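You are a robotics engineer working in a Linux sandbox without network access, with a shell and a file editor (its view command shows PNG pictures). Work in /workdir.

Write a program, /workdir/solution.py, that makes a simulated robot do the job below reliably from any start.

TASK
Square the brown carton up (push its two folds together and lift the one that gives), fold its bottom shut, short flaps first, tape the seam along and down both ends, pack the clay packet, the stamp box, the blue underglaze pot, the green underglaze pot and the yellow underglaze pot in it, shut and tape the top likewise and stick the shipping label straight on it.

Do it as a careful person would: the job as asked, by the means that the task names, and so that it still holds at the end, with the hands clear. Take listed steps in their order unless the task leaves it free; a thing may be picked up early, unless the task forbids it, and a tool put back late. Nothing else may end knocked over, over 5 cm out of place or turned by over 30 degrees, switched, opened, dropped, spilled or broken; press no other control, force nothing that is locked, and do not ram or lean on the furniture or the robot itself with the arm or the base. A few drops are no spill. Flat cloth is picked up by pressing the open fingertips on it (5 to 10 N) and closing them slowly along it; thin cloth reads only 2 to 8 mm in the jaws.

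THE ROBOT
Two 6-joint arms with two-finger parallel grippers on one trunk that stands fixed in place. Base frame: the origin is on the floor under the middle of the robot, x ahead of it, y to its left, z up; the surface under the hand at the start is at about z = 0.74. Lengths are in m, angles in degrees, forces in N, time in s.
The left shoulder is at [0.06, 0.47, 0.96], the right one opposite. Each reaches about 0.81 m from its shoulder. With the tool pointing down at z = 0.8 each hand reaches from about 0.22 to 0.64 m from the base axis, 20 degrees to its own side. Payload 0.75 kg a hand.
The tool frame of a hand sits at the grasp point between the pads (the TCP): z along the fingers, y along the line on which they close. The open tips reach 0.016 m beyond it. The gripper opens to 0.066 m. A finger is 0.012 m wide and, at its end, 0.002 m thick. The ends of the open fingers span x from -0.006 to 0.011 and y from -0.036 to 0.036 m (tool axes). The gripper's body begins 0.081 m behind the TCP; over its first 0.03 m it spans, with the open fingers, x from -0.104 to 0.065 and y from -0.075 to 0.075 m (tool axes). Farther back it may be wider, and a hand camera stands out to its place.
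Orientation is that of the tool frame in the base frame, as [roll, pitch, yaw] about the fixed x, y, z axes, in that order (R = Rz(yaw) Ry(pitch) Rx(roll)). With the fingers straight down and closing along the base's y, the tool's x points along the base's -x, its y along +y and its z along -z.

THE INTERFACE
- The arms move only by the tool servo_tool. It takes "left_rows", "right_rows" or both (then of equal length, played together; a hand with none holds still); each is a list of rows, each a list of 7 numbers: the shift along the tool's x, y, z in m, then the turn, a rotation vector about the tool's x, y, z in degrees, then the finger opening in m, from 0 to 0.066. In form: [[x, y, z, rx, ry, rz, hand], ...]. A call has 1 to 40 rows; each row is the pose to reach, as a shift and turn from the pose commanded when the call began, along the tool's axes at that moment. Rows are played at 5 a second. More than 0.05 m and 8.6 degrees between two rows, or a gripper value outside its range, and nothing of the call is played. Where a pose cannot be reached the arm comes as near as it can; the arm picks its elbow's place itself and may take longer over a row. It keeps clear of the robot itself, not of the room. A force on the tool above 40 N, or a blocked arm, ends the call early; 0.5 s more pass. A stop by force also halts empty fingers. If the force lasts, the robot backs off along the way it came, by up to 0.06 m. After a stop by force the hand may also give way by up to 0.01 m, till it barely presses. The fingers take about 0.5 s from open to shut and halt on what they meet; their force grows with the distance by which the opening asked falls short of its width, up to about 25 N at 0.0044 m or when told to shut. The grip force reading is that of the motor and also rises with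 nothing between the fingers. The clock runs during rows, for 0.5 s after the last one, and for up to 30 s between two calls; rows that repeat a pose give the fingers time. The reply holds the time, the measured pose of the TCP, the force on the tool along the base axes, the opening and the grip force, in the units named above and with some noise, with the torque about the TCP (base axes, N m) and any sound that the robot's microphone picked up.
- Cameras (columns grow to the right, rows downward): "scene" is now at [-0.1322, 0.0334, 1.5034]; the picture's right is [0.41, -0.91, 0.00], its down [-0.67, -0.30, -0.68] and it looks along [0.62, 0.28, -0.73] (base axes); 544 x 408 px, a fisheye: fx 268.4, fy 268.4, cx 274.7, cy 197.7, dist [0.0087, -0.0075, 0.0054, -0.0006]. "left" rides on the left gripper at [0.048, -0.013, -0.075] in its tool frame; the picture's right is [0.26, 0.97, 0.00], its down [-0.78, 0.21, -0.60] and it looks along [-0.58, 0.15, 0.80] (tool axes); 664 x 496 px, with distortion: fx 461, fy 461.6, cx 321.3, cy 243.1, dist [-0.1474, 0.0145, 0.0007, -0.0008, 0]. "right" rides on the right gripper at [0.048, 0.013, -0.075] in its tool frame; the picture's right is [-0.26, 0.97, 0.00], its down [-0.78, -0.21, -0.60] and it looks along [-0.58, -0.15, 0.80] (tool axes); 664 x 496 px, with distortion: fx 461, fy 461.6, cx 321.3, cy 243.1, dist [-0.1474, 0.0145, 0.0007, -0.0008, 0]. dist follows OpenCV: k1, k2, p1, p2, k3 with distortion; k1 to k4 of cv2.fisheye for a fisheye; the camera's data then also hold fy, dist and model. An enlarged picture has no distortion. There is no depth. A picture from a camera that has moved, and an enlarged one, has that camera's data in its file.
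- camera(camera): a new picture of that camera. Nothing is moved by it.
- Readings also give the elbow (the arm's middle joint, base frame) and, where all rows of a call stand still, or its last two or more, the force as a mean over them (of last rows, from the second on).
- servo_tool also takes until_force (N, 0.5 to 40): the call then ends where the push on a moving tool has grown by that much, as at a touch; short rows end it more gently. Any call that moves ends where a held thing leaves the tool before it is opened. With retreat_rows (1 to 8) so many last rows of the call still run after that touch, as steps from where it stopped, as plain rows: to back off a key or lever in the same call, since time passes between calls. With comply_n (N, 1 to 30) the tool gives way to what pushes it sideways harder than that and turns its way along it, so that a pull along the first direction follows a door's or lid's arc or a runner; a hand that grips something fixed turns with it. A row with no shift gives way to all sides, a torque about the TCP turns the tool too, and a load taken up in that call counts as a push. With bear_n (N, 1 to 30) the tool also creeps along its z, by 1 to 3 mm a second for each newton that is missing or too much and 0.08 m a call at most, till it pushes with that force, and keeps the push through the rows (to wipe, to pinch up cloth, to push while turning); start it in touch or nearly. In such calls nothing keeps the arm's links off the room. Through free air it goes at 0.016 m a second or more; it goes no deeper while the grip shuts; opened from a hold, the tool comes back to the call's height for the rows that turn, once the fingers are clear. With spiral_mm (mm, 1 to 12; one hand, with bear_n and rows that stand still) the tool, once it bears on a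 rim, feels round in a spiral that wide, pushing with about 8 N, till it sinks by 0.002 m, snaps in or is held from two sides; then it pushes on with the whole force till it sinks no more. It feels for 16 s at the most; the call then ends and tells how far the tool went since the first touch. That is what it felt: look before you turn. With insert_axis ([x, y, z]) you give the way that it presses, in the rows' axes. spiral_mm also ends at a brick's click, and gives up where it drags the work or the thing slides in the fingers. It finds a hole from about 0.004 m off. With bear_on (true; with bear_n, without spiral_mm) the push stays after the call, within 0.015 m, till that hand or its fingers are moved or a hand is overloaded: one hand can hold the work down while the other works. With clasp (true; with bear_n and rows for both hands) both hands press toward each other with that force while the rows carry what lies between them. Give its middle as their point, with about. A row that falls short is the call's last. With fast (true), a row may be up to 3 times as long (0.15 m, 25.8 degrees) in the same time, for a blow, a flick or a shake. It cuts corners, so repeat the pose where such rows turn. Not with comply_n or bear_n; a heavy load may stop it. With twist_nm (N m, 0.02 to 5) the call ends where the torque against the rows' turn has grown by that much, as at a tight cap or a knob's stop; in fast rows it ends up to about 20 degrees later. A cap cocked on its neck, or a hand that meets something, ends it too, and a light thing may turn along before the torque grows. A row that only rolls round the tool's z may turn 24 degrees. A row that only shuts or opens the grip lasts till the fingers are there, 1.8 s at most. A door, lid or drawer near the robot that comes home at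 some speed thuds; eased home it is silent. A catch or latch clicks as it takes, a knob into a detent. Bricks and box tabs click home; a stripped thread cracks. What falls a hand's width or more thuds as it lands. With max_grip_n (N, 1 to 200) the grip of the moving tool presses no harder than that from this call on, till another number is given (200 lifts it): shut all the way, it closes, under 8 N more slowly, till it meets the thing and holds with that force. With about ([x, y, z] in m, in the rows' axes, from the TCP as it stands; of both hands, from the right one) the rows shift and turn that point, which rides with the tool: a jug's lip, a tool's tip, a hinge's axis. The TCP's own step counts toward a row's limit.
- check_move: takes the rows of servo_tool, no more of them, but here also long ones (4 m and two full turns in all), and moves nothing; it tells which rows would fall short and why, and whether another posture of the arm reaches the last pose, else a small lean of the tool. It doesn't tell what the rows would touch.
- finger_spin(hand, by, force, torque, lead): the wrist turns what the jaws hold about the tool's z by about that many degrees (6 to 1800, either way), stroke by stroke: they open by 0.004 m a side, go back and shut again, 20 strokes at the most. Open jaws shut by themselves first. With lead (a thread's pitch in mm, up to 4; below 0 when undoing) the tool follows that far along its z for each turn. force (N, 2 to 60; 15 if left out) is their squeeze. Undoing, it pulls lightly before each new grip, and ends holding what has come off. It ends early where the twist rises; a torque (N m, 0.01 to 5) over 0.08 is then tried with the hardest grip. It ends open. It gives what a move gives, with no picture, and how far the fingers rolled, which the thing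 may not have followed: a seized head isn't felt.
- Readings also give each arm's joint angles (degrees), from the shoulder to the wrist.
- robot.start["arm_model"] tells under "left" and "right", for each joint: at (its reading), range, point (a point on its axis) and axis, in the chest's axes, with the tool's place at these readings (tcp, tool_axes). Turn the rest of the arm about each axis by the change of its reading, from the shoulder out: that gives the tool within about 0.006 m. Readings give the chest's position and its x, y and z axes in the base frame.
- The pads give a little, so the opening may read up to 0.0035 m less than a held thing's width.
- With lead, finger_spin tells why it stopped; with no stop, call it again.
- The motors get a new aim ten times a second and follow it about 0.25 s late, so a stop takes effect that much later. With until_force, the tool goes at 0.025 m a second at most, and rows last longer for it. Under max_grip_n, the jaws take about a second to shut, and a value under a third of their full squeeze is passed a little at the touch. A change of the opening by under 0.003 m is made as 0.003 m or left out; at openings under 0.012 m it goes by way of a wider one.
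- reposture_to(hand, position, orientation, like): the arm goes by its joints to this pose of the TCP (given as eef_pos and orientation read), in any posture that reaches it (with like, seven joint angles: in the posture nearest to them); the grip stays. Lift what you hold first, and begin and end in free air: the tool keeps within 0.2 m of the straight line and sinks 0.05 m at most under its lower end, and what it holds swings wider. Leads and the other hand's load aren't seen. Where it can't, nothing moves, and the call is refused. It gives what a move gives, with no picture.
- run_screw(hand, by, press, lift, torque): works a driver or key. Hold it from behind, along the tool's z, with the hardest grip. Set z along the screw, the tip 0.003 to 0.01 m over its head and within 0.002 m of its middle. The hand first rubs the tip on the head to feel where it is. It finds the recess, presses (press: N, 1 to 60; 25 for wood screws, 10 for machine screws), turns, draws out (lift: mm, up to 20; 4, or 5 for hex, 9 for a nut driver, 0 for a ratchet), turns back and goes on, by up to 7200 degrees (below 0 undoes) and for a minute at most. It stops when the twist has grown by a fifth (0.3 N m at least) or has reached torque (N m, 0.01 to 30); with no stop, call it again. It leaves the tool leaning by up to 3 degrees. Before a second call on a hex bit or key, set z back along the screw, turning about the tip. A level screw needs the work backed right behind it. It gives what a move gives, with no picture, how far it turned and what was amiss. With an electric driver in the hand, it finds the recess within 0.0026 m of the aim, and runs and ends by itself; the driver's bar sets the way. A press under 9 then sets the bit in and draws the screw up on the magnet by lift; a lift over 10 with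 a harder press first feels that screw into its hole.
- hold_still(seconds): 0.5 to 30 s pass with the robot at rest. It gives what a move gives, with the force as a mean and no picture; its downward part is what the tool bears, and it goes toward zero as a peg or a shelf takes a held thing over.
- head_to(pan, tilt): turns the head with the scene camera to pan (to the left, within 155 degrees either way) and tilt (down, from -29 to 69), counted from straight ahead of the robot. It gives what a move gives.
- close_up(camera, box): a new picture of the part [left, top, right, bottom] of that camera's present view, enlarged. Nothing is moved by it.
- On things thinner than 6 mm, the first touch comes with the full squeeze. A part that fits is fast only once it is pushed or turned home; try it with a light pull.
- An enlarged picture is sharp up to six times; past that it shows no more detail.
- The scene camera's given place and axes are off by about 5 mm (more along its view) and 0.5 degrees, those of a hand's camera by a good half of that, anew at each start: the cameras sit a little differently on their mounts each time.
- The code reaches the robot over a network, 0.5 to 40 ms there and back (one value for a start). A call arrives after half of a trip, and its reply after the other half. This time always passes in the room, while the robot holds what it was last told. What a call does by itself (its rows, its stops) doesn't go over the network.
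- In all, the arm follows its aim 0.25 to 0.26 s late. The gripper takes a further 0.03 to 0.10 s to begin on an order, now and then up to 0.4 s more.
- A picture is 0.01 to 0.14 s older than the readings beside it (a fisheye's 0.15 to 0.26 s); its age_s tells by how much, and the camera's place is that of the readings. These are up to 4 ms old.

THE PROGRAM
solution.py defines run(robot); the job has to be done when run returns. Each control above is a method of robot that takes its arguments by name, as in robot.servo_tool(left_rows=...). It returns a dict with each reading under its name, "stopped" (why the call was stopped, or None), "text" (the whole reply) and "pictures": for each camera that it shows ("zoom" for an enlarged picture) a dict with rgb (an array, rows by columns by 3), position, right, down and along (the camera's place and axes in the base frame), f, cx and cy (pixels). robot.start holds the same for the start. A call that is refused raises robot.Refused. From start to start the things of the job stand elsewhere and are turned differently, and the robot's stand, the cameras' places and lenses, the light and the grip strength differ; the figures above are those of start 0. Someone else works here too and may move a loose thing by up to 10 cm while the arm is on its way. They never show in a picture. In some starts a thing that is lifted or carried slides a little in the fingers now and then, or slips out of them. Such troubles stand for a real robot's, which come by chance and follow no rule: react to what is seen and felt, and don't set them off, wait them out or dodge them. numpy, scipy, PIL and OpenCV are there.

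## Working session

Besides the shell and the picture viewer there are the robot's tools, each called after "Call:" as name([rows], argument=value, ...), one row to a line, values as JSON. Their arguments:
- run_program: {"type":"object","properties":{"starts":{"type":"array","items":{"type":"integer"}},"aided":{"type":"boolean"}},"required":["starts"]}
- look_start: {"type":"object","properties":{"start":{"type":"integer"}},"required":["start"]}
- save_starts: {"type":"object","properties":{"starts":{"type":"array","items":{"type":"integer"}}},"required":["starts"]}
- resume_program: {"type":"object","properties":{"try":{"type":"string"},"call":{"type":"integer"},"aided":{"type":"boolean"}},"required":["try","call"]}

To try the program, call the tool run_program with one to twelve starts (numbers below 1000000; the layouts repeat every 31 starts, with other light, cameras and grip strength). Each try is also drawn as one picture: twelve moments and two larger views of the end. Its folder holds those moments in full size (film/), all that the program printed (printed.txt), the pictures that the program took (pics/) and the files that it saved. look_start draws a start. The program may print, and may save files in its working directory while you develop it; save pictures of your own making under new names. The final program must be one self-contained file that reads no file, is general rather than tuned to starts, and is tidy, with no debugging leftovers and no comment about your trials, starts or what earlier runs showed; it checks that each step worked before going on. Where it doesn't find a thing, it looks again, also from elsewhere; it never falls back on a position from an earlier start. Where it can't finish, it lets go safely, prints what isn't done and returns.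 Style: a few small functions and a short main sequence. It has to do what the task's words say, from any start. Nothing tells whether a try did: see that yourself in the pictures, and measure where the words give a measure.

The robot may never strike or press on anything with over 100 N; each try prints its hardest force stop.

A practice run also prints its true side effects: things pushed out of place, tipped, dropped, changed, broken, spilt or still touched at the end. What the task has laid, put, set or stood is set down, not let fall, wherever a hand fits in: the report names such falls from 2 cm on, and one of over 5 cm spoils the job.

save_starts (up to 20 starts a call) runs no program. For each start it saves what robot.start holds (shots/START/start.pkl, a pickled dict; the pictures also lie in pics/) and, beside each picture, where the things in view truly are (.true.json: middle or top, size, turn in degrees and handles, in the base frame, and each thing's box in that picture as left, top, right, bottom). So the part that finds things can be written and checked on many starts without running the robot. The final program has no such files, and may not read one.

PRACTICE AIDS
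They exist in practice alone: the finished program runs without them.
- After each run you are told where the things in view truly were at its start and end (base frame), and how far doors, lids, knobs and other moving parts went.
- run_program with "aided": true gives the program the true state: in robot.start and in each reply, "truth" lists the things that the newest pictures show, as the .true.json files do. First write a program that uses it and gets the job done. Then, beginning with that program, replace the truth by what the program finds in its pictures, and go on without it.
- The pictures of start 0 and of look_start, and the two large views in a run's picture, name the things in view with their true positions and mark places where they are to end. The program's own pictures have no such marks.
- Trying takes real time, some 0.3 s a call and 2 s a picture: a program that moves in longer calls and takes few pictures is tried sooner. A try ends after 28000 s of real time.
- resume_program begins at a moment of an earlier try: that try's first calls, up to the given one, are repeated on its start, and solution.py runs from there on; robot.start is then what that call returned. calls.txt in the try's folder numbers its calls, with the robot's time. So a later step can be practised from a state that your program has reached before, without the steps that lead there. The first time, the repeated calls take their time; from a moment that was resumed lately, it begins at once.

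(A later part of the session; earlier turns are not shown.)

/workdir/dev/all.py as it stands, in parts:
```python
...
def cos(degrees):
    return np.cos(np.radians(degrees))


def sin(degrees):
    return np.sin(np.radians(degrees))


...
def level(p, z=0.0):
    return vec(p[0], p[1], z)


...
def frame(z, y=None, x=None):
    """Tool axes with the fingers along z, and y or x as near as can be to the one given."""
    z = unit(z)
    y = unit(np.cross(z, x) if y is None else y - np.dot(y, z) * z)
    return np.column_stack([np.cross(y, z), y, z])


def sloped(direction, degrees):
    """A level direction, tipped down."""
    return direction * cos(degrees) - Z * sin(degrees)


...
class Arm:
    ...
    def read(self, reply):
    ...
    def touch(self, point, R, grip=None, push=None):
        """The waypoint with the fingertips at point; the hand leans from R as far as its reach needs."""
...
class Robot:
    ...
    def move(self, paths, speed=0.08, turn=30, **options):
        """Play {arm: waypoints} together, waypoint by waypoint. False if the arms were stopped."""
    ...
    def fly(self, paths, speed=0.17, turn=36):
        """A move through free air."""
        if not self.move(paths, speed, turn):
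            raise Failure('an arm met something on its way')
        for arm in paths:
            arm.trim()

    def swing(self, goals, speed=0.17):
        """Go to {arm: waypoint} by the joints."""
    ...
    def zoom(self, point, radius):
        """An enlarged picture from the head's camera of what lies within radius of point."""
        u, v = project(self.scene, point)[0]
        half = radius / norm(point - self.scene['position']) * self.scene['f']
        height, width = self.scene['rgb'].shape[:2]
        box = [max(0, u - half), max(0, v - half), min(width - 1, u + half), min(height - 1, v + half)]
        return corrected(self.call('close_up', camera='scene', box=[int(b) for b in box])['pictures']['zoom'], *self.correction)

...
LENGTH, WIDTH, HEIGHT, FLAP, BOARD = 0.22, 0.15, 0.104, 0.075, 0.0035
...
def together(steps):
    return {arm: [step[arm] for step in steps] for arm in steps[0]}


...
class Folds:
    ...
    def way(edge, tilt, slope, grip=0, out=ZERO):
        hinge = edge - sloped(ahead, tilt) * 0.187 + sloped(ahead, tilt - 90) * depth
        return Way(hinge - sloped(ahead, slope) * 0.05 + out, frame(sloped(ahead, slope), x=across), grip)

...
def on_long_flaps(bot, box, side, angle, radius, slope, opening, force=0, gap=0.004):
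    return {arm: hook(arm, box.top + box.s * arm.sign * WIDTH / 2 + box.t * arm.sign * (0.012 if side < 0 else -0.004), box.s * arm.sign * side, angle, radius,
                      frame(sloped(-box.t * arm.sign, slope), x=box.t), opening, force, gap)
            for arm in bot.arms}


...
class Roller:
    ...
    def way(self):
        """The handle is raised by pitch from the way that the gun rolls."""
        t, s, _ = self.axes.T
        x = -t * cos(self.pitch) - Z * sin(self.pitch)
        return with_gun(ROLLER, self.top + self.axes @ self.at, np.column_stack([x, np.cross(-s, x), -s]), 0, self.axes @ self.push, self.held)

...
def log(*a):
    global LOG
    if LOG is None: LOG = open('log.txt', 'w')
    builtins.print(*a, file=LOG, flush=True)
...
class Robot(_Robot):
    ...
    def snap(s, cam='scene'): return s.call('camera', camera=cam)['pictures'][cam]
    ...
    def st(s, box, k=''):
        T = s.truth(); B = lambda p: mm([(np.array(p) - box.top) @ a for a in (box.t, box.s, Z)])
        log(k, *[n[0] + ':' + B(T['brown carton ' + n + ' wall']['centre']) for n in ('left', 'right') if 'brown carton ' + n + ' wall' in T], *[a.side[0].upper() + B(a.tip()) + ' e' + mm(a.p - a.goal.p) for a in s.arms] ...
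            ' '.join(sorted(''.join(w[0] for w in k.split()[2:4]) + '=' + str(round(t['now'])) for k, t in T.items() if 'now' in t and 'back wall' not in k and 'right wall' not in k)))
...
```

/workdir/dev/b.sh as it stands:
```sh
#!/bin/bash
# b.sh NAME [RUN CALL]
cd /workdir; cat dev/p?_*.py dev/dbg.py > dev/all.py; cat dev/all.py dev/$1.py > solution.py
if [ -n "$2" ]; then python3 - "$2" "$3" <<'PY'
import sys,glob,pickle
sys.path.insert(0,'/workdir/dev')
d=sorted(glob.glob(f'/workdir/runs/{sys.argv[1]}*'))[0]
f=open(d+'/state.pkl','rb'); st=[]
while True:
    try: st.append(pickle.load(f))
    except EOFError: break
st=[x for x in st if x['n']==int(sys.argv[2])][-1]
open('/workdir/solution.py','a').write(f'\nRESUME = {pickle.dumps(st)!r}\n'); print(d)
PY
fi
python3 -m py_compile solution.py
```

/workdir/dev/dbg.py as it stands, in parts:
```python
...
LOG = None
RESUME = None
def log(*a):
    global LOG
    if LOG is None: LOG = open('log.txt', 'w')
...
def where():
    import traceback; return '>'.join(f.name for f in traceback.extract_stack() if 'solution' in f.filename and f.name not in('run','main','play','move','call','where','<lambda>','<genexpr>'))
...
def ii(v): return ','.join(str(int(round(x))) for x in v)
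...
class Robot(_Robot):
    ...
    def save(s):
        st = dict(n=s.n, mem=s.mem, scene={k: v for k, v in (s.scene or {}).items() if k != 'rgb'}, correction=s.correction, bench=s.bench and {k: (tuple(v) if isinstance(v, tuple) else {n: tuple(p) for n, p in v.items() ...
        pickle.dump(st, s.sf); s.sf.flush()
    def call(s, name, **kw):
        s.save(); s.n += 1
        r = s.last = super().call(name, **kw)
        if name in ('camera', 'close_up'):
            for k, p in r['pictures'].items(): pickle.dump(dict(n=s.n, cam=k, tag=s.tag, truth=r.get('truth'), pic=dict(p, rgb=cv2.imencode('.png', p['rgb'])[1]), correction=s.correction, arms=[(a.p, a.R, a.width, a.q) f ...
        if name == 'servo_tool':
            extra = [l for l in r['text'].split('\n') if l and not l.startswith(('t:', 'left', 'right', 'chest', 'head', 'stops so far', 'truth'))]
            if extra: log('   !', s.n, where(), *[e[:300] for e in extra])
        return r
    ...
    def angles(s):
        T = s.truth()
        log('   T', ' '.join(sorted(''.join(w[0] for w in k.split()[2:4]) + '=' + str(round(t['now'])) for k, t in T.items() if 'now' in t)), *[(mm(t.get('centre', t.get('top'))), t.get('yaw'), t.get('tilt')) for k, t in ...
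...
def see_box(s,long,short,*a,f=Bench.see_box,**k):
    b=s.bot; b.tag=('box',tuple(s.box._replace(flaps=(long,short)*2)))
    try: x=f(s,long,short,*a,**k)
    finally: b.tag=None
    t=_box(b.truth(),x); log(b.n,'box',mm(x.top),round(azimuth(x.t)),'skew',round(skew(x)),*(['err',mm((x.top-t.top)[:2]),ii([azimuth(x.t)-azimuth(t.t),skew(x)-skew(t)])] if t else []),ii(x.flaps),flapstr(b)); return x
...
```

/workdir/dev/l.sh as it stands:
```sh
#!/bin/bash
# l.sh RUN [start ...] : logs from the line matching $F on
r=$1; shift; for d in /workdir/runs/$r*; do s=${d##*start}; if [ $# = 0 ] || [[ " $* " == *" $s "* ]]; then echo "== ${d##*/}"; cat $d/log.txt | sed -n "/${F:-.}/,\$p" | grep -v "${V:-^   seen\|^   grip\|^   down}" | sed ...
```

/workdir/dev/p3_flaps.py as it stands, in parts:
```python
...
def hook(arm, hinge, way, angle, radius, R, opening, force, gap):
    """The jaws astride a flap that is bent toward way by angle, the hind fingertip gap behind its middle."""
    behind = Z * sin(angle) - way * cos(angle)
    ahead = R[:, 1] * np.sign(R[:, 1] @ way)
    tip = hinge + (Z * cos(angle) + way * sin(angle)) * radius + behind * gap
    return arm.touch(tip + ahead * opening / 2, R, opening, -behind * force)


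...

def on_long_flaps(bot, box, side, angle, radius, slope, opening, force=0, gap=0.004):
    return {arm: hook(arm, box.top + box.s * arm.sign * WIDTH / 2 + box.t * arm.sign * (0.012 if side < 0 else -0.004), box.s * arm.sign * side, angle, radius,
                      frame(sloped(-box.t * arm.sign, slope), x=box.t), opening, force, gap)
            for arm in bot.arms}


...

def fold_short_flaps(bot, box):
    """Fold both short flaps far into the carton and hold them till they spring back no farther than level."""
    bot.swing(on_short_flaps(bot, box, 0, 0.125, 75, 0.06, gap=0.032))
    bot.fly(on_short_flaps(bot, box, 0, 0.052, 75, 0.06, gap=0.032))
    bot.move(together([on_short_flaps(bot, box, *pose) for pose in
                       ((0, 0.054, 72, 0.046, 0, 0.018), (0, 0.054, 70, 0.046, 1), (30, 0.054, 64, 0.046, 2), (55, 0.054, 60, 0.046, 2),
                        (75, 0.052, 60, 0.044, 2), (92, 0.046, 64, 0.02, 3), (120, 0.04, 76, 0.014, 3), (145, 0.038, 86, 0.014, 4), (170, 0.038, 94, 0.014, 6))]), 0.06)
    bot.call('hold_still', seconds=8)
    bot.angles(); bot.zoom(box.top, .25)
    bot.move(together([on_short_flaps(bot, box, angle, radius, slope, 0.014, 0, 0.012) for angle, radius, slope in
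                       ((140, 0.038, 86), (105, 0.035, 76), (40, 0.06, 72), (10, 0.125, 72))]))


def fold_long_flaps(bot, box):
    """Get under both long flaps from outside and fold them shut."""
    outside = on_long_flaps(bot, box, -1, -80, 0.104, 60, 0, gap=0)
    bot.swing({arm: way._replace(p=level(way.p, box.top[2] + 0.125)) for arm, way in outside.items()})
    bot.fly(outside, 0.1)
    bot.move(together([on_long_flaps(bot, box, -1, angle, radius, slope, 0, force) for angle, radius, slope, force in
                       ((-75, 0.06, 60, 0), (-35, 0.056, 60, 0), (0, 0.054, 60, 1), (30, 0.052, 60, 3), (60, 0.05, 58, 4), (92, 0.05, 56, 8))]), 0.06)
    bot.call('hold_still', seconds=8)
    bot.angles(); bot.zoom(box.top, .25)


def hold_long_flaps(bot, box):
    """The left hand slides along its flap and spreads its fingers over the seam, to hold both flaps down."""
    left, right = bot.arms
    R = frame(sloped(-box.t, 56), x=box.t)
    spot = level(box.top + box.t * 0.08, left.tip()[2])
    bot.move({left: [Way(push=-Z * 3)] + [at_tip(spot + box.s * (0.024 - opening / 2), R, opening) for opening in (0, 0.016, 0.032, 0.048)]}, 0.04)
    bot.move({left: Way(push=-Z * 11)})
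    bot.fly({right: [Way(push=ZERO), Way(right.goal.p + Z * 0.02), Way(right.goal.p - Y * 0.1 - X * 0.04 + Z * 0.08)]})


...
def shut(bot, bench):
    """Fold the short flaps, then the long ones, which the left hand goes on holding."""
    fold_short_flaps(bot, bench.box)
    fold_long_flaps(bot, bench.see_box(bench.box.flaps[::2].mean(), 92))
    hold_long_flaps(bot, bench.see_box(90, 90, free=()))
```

View /workdir/tmp/m.png

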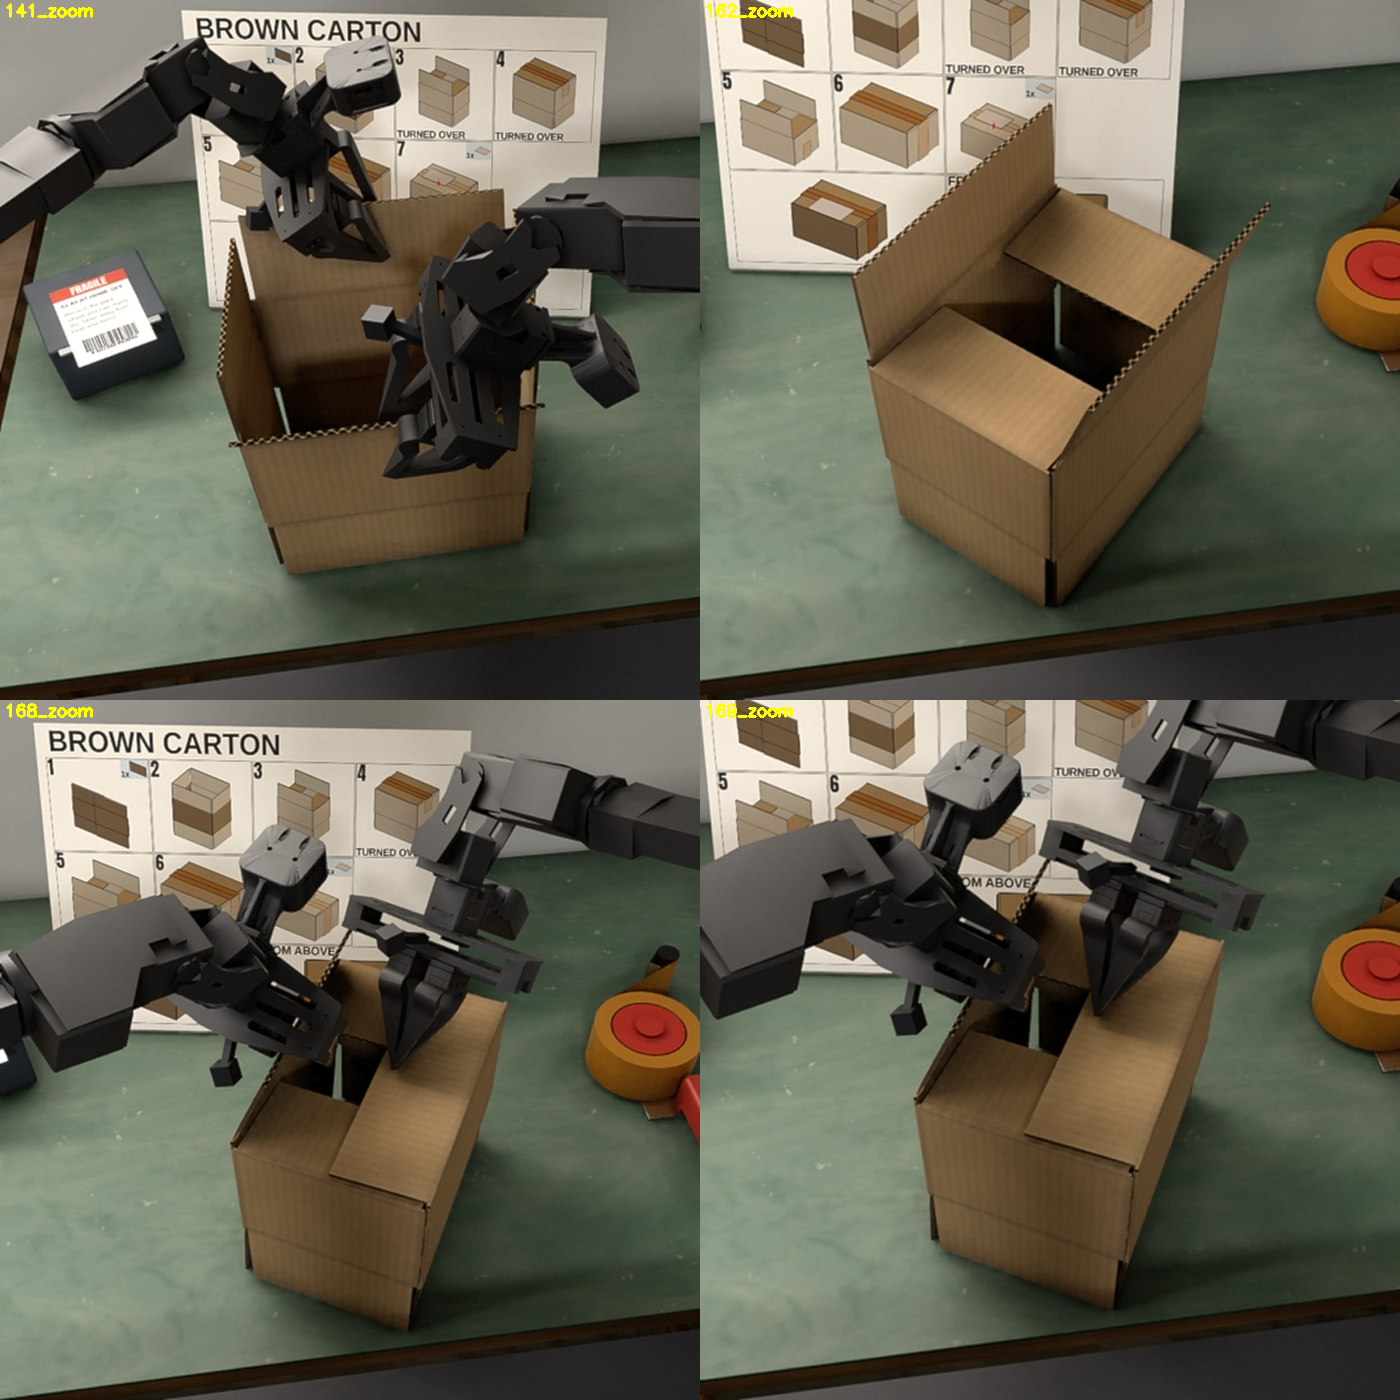

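```bash
cd /workdir; Q=1 F='## spread' N=6 dev/l.sh 078 7; cat > dev/e20.py <<'E'
def main(b):
    b.quiet=True; B=b.bench; box=B.box
    b.swing(on_long_flaps(b, box, 1, 0, 0.125, 60, 0.06, gap=0.028))
    b.fly(on_long_flaps(b, box, 1, 0, 0.052, 60, 0.06, gap=0.028))
    for a in (0,15,30,45,60,80):
        b.move(on_long_flaps(b, box, 1, a, 0.052, 60, 0.046, 2, 0), 0.06)
        b.snap(); b.st(box,a); log('   ',*b.arms)
        if a in (30,60): b.snap('left'); b.snap('right'); b.zoom(box.top,.2)
E
dev/b.sh e20 078_start7 124
```

```text
== 078_start7
## spread 107
   score 0.184 5,0,1,-1
109 box 384,4,927 92 skew -2 err 1,0 0,0 5,0,1,-1 
   T bb=-14 bt=5 bw=94 fb=-38 lw=86 rw=86 ('320,-4,871', -89.0, 90) ('397,-3,921', -89.0, None)
   L p502,-7,976 e-20,-17,7 r-1,1,-2 f-9,2,10 w47 q40,44,46,27,62,-55 | R p268,-7,980 e25,-6,9 r1,-2,-3 f10,3,3 w47 q61,13,94,18,46,142 |
## bring 115
/workdir/runs/078_start7
```

Call:
resume_program(try="078_start7", call=124, aided=true)

```text
start 7: the program ran to its end; ended at 268 s after 20 calls; force stops 1, the hardest at 40 N; side effects: carton back bottom is still touched; carton front bottom is still touched; picture: runs/079_start7/film.png
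truly, at the start (base frame, m): brown carton middle [0.389, -0.075, 0.742], turned -76.0 degrees; clay packet middle [0.453, 0.282, 0.759], turned 64.0 degrees; brown carton inside top [0.341, -0.086, 0.818], turned -76.0 degrees; stamp box middle [0.468, 0.152, 0.756], turned 127.0 degrees; blue underglaze pot middle [0.366, 0.25, 0.763], turned 90.0 degrees; green underglaze pot middle [0.338, 0.158, 0.763], turned 139.0 degrees; yellow underglaze pot middle [0.325, 0.318, 0.763], turned -26.0 degrees; shipping label middle [0.59, 0.271, 0.815], turned -68.0 degrees; brown carton left bottom flap middle [0.294, -0.061, 0.748], turned to 0.0 degrees (shut 90.0, open 0.0); brown carton left wall middle [0.381, -0.04, 0.748], turned to 2.0 degrees (shut 90.0, open 0.0); brown carton front bottom flap middle [0.298, -0.097, 0.742], turned to 0.0 degrees (shut 90.0, open 0.0); brown carton left top flap middle [0.468, -0.019, 0.748], turned to 0.0 degrees (shut 90.0, open 0.0); brown carton back wall middle [0.424, -0.22, 0.751], turned to 178.0 degrees (shut 90.0, open 0.0); brown carton back bottom flap middle [0.333, -0.242, 0.751], turned to 0.0 degrees (shut 90.0, open 0.0); brown carton front top flap middle [0.48, -0.053, 0.742], turned to 0.0 degrees (shut 90.0, open 0.0); brown carton back top flap middle [0.515, -0.198, 0.751], turned to 0.0 degrees (shut 90.0, open 0.0)
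truly, at the end (base frame, m): brown carton middle [0.346, -0.129, 0.871], turned -46.0 degrees; clay packet middle [0.272, 0.449, 0.759], turned 88.0 degrees; brown carton inside top [0.401, -0.075, 0.921], turned -46.0 degrees; stamp box middle [0.375, 0.449, 0.756], turned 88.0 degrees; blue underglaze pot middle [0.332, 0.538, 0.763], turned 90.0 degrees; green underglaze pot middle [0.394, 0.539, 0.763], turned 139.0 degrees; yellow underglaze pot middle [0.273, 0.539, 0.763], turned -26.0 degrees; shipping label middle [0.59, 0.271, 0.815], turned -68.0 degrees; brown carton back bottom flap middle [0.46, -0.015, 0.964], turned to -9.7 degrees (shut 90.0, open 0.0); brown carton front bottom flap middle [0.319, -0.155, 0.933], turned to -81.3 degrees (shut 90.0, open 0.0); brown carton back wall middle [0.455, -0.02, 0.871], turned to 89.4 degrees (shut 90.0, open 0.0); brown carton right bottom flap middle [0.478, -0.154, 0.961], turned to 0.9 degrees (shut 90.0, open 0.0); brown carton left bottom flap middle [0.322, 0.007, 0.961], turned to -1.0 degrees (shut 90.0, open 0.0); brown carton left wall middle [0.322, 0.006, 0.871], turned to 90.6 degrees (shut 90.0, open 0.0); brown carton right wall middle [0.478, -0.154, 0.871], turned to 90.6 degrees (shut 90.0, open 0.0); brown carton back top flap middle [0.45, -0.024, 0.777], turned to 8.3 degrees (shut 90.0, open 0.0)
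truly, parts that move: brown carton left bottom flap turns from 90 (shut) to 0 (open) degrees: 0 at the start, -3.7 to 0.9 on the way, -1 at the end; brown carton left wall turns from 90 (shut) to 0 (open) degrees: 2 at the start, 2 to 135 on the way, 90.6 at the end; brown carton front bottom flap turns from 90 (shut) to 0 (open) degrees: 0 at the start, -81.3 to 0.1 on the way, -81.3 at the end; brown carton left top flap turns from 90 (shut) to 0 (open) degrees: 0 at the start, 0 to 0 on the way, -0 at the end; brown carton back wall turns from 90 (shut) to 0 (open) degrees: 178 at the start, 45 to 178 on the way, 89.4 at the end; brown carton back bottom flap turns from 90 (shut) to 0 (open) degrees: 0 at the start, -14.4 to 23.1 on the way, -9.7 at the end; brown carton front top flap turns from 90 (shut) to 0 (open) degrees: 0 at the start, -2.5 to 3.9 on the way, -0.2 at the end; brown carton back top flap turns from 90 (shut) to 0 (open) degrees: 0 at the start, -0.7 to 8.3 on the way, 8.3 at the end
```

```bash
cd /workdir; dev/l.sh 079; python3 dev/m.py 079 3 560 left right zoom
```

```text
== 079_start7
0 l:115,14,-53 r:-109,6,-53 L-6,110,47 e10,7,-5 R6,-98,50 e-1,2,-2 bb=-2 bt=1 fb=-17 lb=-1 lw=91 rb=1
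    L p468,-9,988 e10,7,-5 r0,0,1 f6,-9,3 w46 | R p326,-160,990 e-1,2,-2 r0,0,0 f6,4,0 w46 |
15 l:116,10,-56 r:-107,5,-56 L-5,107,46 e-2,-4,-4 R6,-110,48 e0,2,-2 bb=-5 bt=1 fb=-24 lb=-1 lw=91 rb=1
    L p465,-10,987 e-2,-4,-4 r0,1,0 f0,-5,0 w46 | R p317,-169,989 e0,2,-2 r0,0,0 f7,6,0 w46 |
30 l:116,8,-56 r:-108,2,-56 L-4,108,45 e-11,-12,0 R6,-121,44 e1,3,-1 bb=-8 fb=-34 lb=-1 lw=91 rb=1
    L p465,-10,986 e-11,-12,0 r-1,1,-1 f2,-11,4 w47 | R p309,-177,985 e1,3,-1 r1,0,0 f9,7,1 w47 |
45 l:116,7,-56 r:-107,2,-56 L-4,107,42 e-19,-19,5 R6,-130,39 e2,4,2 bb=-10 bt=-1 fb=-44 lb=-1 lw=91 rb=1
    L p465,-9,983 e-19,-19,5 r-1,0,-2 f0,-10,6 w47 | R p303,-184,980 e2,4,2 r1,-1,0 f8,8,2 w47 |
60 l:117,9,-56 r:-107,3,-56 L-5,108,33 e-23,-25,7 R6,-139,29 e1,4,3 bb=-9 bt=1 fb=-60 lb=-1 lw=91 rb=1
    L p466,-9,974 e-23,-25,7 r-2,0,-2 f-2,-9,5 w47 | R p296,-190,970 e1,4,3 r1,-1,0 f7,8,4 w47 |
80 l:117,19,-56 r:-106,14,-56 L-5,118,27 e-21,-23,18 R6,-146,12 e1,4,3 bb=-10 bt=8 fb=-81 lb=-1 lw=91 rb=1
    L p473,-3,968 e-21,-23,18 r-2,0,-2 f-4,-2,17 w47 | R p291,-195,953 e1,4,3 r1,0,0 f2,3,5 w46 |
/workdir/runs/079_start7 9
```

View /workdir/tmp/m.png

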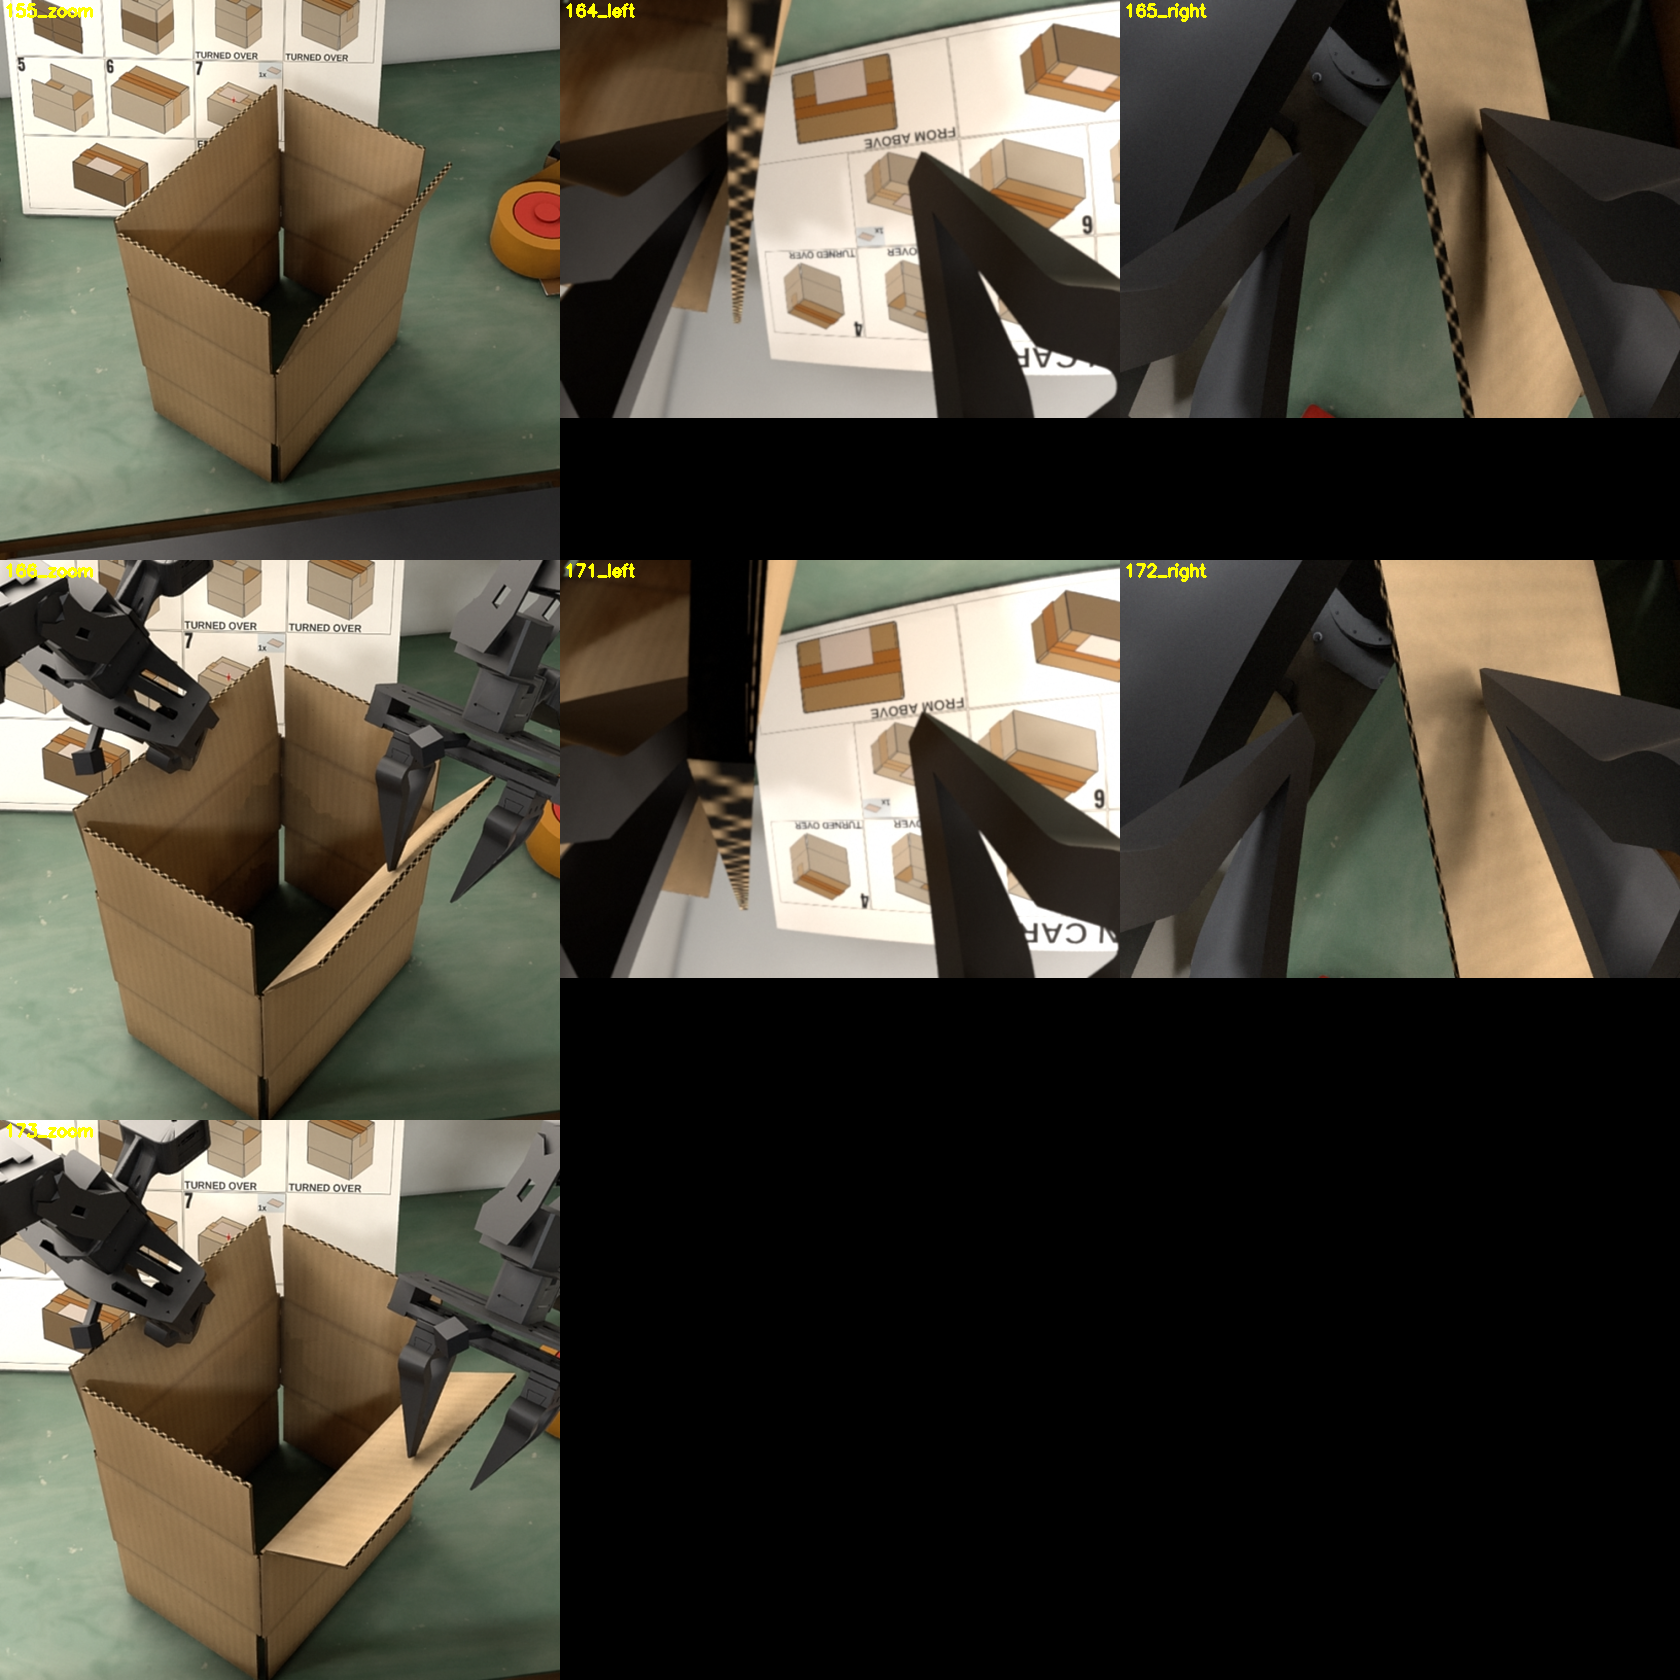

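```bash
cd /workdir
python3 - <<'E'
import re
p='dev/p3_flaps.py'; s=open(p).read()
a=s.index('def on_long_flaps'); b=s.index('def fold_short_flaps')
s=s[:a]+'''def inside_long_flaps(bot, box, angle, radius, opening, force=0, gap=0.0):
    return {arm: hook(arm, box.top + box.s * arm.sign * WIDTH / 2 + box.t * 0.04, box.s * arm.sign, angle, radius,
                      frame(sloped(-box.t * arm.sign, slope), x=box.t), opening, force, gap)
            for arm, slope in zip(bot.arms, (66, 80))}


def outside_long_flaps(bot, box, angles, radius, forces=(0, 0)):
    """The left hand's shut fingers on the far flap; the right hand faces the near one, its fingers side by side."""
    ways = {}
    for arm, R, opening, angle, force in zip(bot.arms, (frame(sloped(-box.t, 62), x=box.t), frame(sloped(box.s, 56), x=-Z)), (0, 0.05), angles, forces):
        along, behind = (Z * cos(a) - box.s * arm.sign * sin(a) for a in (angle, angle - 90))
        ways[arm] = arm.touch(box.top + box.t * 0.03 + box.s * arm.sign * WIDTH / 2 + along * radius + behind * 0.006, R, opening, -behind * force)
    return ways


def spread_long_flaps(bot, box, angle, seconds):
    """Bend both long flaps outward; they stay at about half that angle."""
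    bot.swing(inside_long_flaps(bot, box, 0, 0.125, 0.06, gap=0.028))
    bot.fly(inside_long_flaps(bot, box, 0, 0.055, 0.06, gap=0.028))
    bot.move(together([inside_long_flaps(bot, box, a, 0.055, 0.046, min(3, a / 15)) for a in np.linspace(0, angle, 6)]), 0.06)
    bot.call('hold_still', seconds=seconds)
    bot.snap(); bot.st(box); log('  ', *bot.arms); bot.zoom(box.top, .25)
    bot.fly(together([inside_long_flaps(bot, box, angle * share, radius, 0.05, gap=0.018)
                      for share, radius in ((0.75, 0.055), (0.5, 0.055), (0.3, 0.125))]), 0.1)


'''+s[b:]
a=s.index('def fold_long_flaps'); b=s.index('def hold_long_flaps')
s=s[:a]+'''def fold_long_flaps(bot, box):
    """Get under both long flaps from outside and fold them shut, the near one ahead of the far one."""
    start = box.flaps[::2] - 25
    outside = outside_long_flaps(bot, box, np.minimum(start, -60), 0.104)
    bot.swing({arm: way._replace(p=level(way.p, box.top[2] + 0.125)) for arm, way in outside.items()})
    bot.fly(outside, 0.1)
    for pose in ((start, 0.06), (start / 2, 0.058), ((0, 0), 0.056, (1, 1)), ((20, 30), 0.055, (2, 2)), ((25, 60), 0.052, (2, 3)), ((25, 92), 0.048, (2, 8)),
                 ((60, 92), 0.05, (3, 8)), ((92, 92), 0.048, (8, 8))):
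        bot.move(outside_long_flaps(bot, box, *pose), 0.06)
        bot.snap(); bot.st(box, ii(pose[0]))
    bot.call('hold_still', seconds=5)
    bot.angles(); bot.zoom(box.top, .25)


'''+s[b:]
open(p,'w').write(s)
p='dev/dbg.py'; s=open(p).read()
s=s.replace("        s.save(); s.n += 1\n","""        if name == 'servo_tool' and CHECK:
            t = s.api.check_move(**{k: v for k, v in kw.items() if k.endswith('rows')})['text']
            if 'short' in t.replace('no row falls short','') or CHECK>1: log('   ? ', s.n + 1, where(), t[:400].replace('\\n',' '))
        s.save(); s.n += 1
""").replace("RESUME = None\n","RESUME = None\nCHECK = 0\n")
open(p,'w').write(s)
E
cat > dev/e20.py <<'E'
CHECK=0
def main(b):
    b.quiet=True; B=b.bench
    spread_long_flaps(b,B.box,50,1)
    B.see_box(-25,0)
    shut(b,B)
    b.snap(); b.st(B.box,'held'); b.zoom(B.box.top,.25)
    log(b.api.check_move(right_rows=[[0,0,0,0,0,0,.03]])['text'])
E
dev/b.sh e20 078_start7 124
```

```text
/workdir/runs/078_start7
```

Call:
resume_program(try="078_start7", call=124, aided=true)

```text
start 7: the program ran to its end; ended at 331 s after 44 calls; force stops 0; side effects: carton back bottom is still touched; carton front bottom is still touched; picture: runs/080_start7/film.png
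truly, at the start (base frame, m): brown carton middle [0.389, -0.075, 0.742], turned -76.0 degrees; clay packet middle [0.453, 0.282, 0.759], turned 64.0 degrees; brown carton inside top [0.341, -0.086, 0.818], turned -76.0 degrees; stamp box middle [0.468, 0.152, 0.756], turned 127.0 degrees; blue underglaze pot middle [0.366, 0.25, 0.763], turned 90.0 degrees; green underglaze pot middle [0.338, 0.158, 0.763], turned 139.0 degrees; yellow underglaze pot middle [0.325, 0.318, 0.763], turned -26.0 degrees; shipping label middle [0.59, 0.271, 0.815], turned -68.0 degrees; brown carton left bottom flap middle [0.294, -0.061, 0.748], turned to 0.0 degrees (shut 90.0, open 0.0); brown carton left wall middle [0.381, -0.04, 0.748], turned to 2.0 degrees (shut 90.0, open 0.0); brown carton front bottom flap middle [0.298, -0.097, 0.742], turned to 0.0 degrees (shut 90.0, open 0.0); brown carton left top flap middle [0.468, -0.019, 0.748], turned to 0.0 degrees (shut 90.0, open 0.0); brown carton back wall middle [0.424, -0.22, 0.751], turned to 178.0 degrees (shut 90.0, open 0.0); brown carton back bottom flap middle [0.333, -0.242, 0.751], turned to 0.0 degrees (shut 90.0, open 0.0); brown carton front top flap middle [0.48, -0.053, 0.742], turned to 0.0 degrees (shut 90.0, open 0.0); brown carton back top flap middle [0.515, -0.198, 0.751], turned to 0.0 degrees (shut 90.0, open 0.0)
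truly, at the end (base frame, m): brown carton middle [0.351, -0.116, 0.871], turned -48.0 degrees; clay packet middle [0.272, 0.449, 0.759], turned 88.0 degrees; brown carton inside top [0.407, -0.064, 0.921], turned -48.0 degrees; stamp box middle [0.375, 0.449, 0.756], turned 88.0 degrees; blue underglaze pot middle [0.332, 0.538, 0.763], turned 90.0 degrees; green underglaze pot middle [0.394, 0.539, 0.763], turned 139.0 degrees; yellow underglaze pot middle [0.273, 0.539, 0.763], turned -26.0 degrees; brown carton left bottom flap middle [0.357, -0.006, 0.919], turned to 95.9 degrees (shut 90.0, open 0.0); brown carton back bottom flap middle [0.432, -0.033, 0.93], turned to 86.3 degrees (shut 90.0, open 0.0); brown carton left wall middle [0.33, 0.021, 0.871], turned to 92.4 degrees (shut 90.0, open 0.0); brown carton front bottom flap middle [0.379, -0.09, 0.927], turned to 90.5 degrees (shut 90.0, open 0.0); brown carton back wall middle [0.46, -0.008, 0.871], turned to 87.6 degrees (shut 90.0, open 0.0); brown carton right bottom flap middle [0.454, -0.117, 0.919], turned to 96.5 degrees (shut 90.0, open 0.0); brown carton left top flap middle [0.33, 0.021, 0.781], turned to -0.0 degrees (shut 90.0, open 0.0); brown carton back top flap middle [0.461, -0.007, 0.778], turned to -1.5 degrees (shut 90.0, open 0.0); brown carton right wall middle [0.481, -0.144, 0.871], turned to 92.4 degrees (shut 90.0, open 0.0)
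truly, parts that move: brown carton left bottom flap turns from 90 (shut) to 0 (open) degrees: 0 at the start, -1 to 159.1 on the way, 95.9 at the end; brown carton left wall turns from 90 (shut) to 0 (open) degrees: 2 at the start, 2 to 92.4 on the way, 92.4 at the end; brown carton front bottom flap turns from 90 (shut) to 0 (open) degrees: 0 at the start, -54.3 to 90.5 on the way, 90.5 at the end; brown carton left top flap turns from 90 (shut) to 0 (open) degrees: 0 at the start, 0 to 0 on the way, -0 at the end; brown carton back wall turns from 90 (shut) to 0 (open) degrees: 178 at the start, 87.6 to 178 on the way, 87.6 at the end; brown carton back bottom flap turns from 90 (shut) to 0 (open) degrees: 0 at the start, -15.7 to 90.5 on the way, 86.3 at the end; brown carton front top flap turns from 90 (shut) to 0 (open) degrees: 0 at the start, -1.7 to 2.7 on the way, 2.7 at the end; brown carton back top flap turns from 90 (shut) to 0 (open) degrees: 0 at the start, -1.5 to 1.3 on the way, -1.5 at the end
```

```bash
cd /workdir; dev/l.sh 080; python3 dev/m.py 080 3 500 157-300 zoom
```

```text
== 080_start7
 l:117,10,-56 L39,116,44 e-16,-17,9 R38,-137,36 e3,1,1 bb=-16 bt=1 fb=-54 lb=-1 lw=92 rb=1
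   L p441,26,986 e-16,-17,9 r-2,0,-2 f-2,-8,7 w47 | R p271,-162,979 e3,1,1 r1,-1,-1 f7,7,4 w47 |
   score 0.148 -4,1,-25,0
133 box 403,-73,927 134 skew -1 err 1,1 1,-1 -4,1,-25,0 fb=-27
   T bb=-3 bw=91 lb=159 lw=89 rb=160 rw=89 ('345,-125,871', -47.0, 90) ('401,-73,921', -47.0, None)
   score 0.117 -4,99,-25,93
141 box 402,-74,927 132 skew -1 err 0,2 0,-1 -4,99,-25,93 fb=-27 rb=97
-29,-50 l:111,-4,-56 r:-113,2,-56 L28,112,49 e2,2,-1 R34,-127,32 e-2,0,-2 bb=-3 fb=-27 lb=96 lw=89 rb=97
-15,-25 l:111,-3,-55 r:-113,2,-55 L29,99,54 e3,3,-1 R35,-107,47 e-2,1,-3 bb=-3 fb=-24 lb=96 lw=89 rb=97
0,0 l:111,6,-56 r:-112,9,-56 L28,92,58 e8,7,2 R35,-85,51 e-4,0,-4 bb=6 fb=-11 lb=96 lw=89 rb=97
20,30 l:111,11,-55 r:-112,11,-55 L26,81,60 e16,11,6 R35,-56,46 e-4,1,-4 bb=16 fb=18 lb=96 lw=88 rb=97
25,60 l:112,14,-56 r:-111,19,-56 L27,76,56 e14,11,6 R36,-34,30 e-4,3,-1 bb=24 fb=48 ft=-2 lb=96 lw=88 rb=96
25,92 l:113,14,-56 r:-111,18,-56 L26,72,53 e10,7,7 R36,-26,10 e-3,5,5 bb=27 fb=90 ft=-1 lb=96 lw=88 rb=96
60,92 l:113,14,-56 r:-112,19,-56 L25,60,40 e21,14,9 R36,-26,10 e-4,4,5 bb=46 fb=90 ft=-1 lb=96 lw=88 rb=96
92,92 l:112,13,-56 r:-112,17,-56 L26,45,9 e16,10,4 R36,-27,10 e-3,5,5 bb=90 fb=90 lb=96 lw=88 rb=96
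   T bb=90 bw=93 fb=90 lb=96 lw=87 rb=96 rw=87 ('353,-113,871', -48.0, 90) ('410,-62,921', -48.0, None)
   score 0.07 87,90,87,83
162 box 413,-65,927 132 skew -3 err 0,-1 0,0 87,90,87,83 bb=90 fb=90 lb=96
held l:119,-10,-56 r:-105,3,-56 L77,10,10 e12,7,2 R-15,-137,84 e-1,1,-1 bb=86 fb=90 ft=3 lb=96 lw=92
every row is in reach
/workdir/runs/080_start7 9
```

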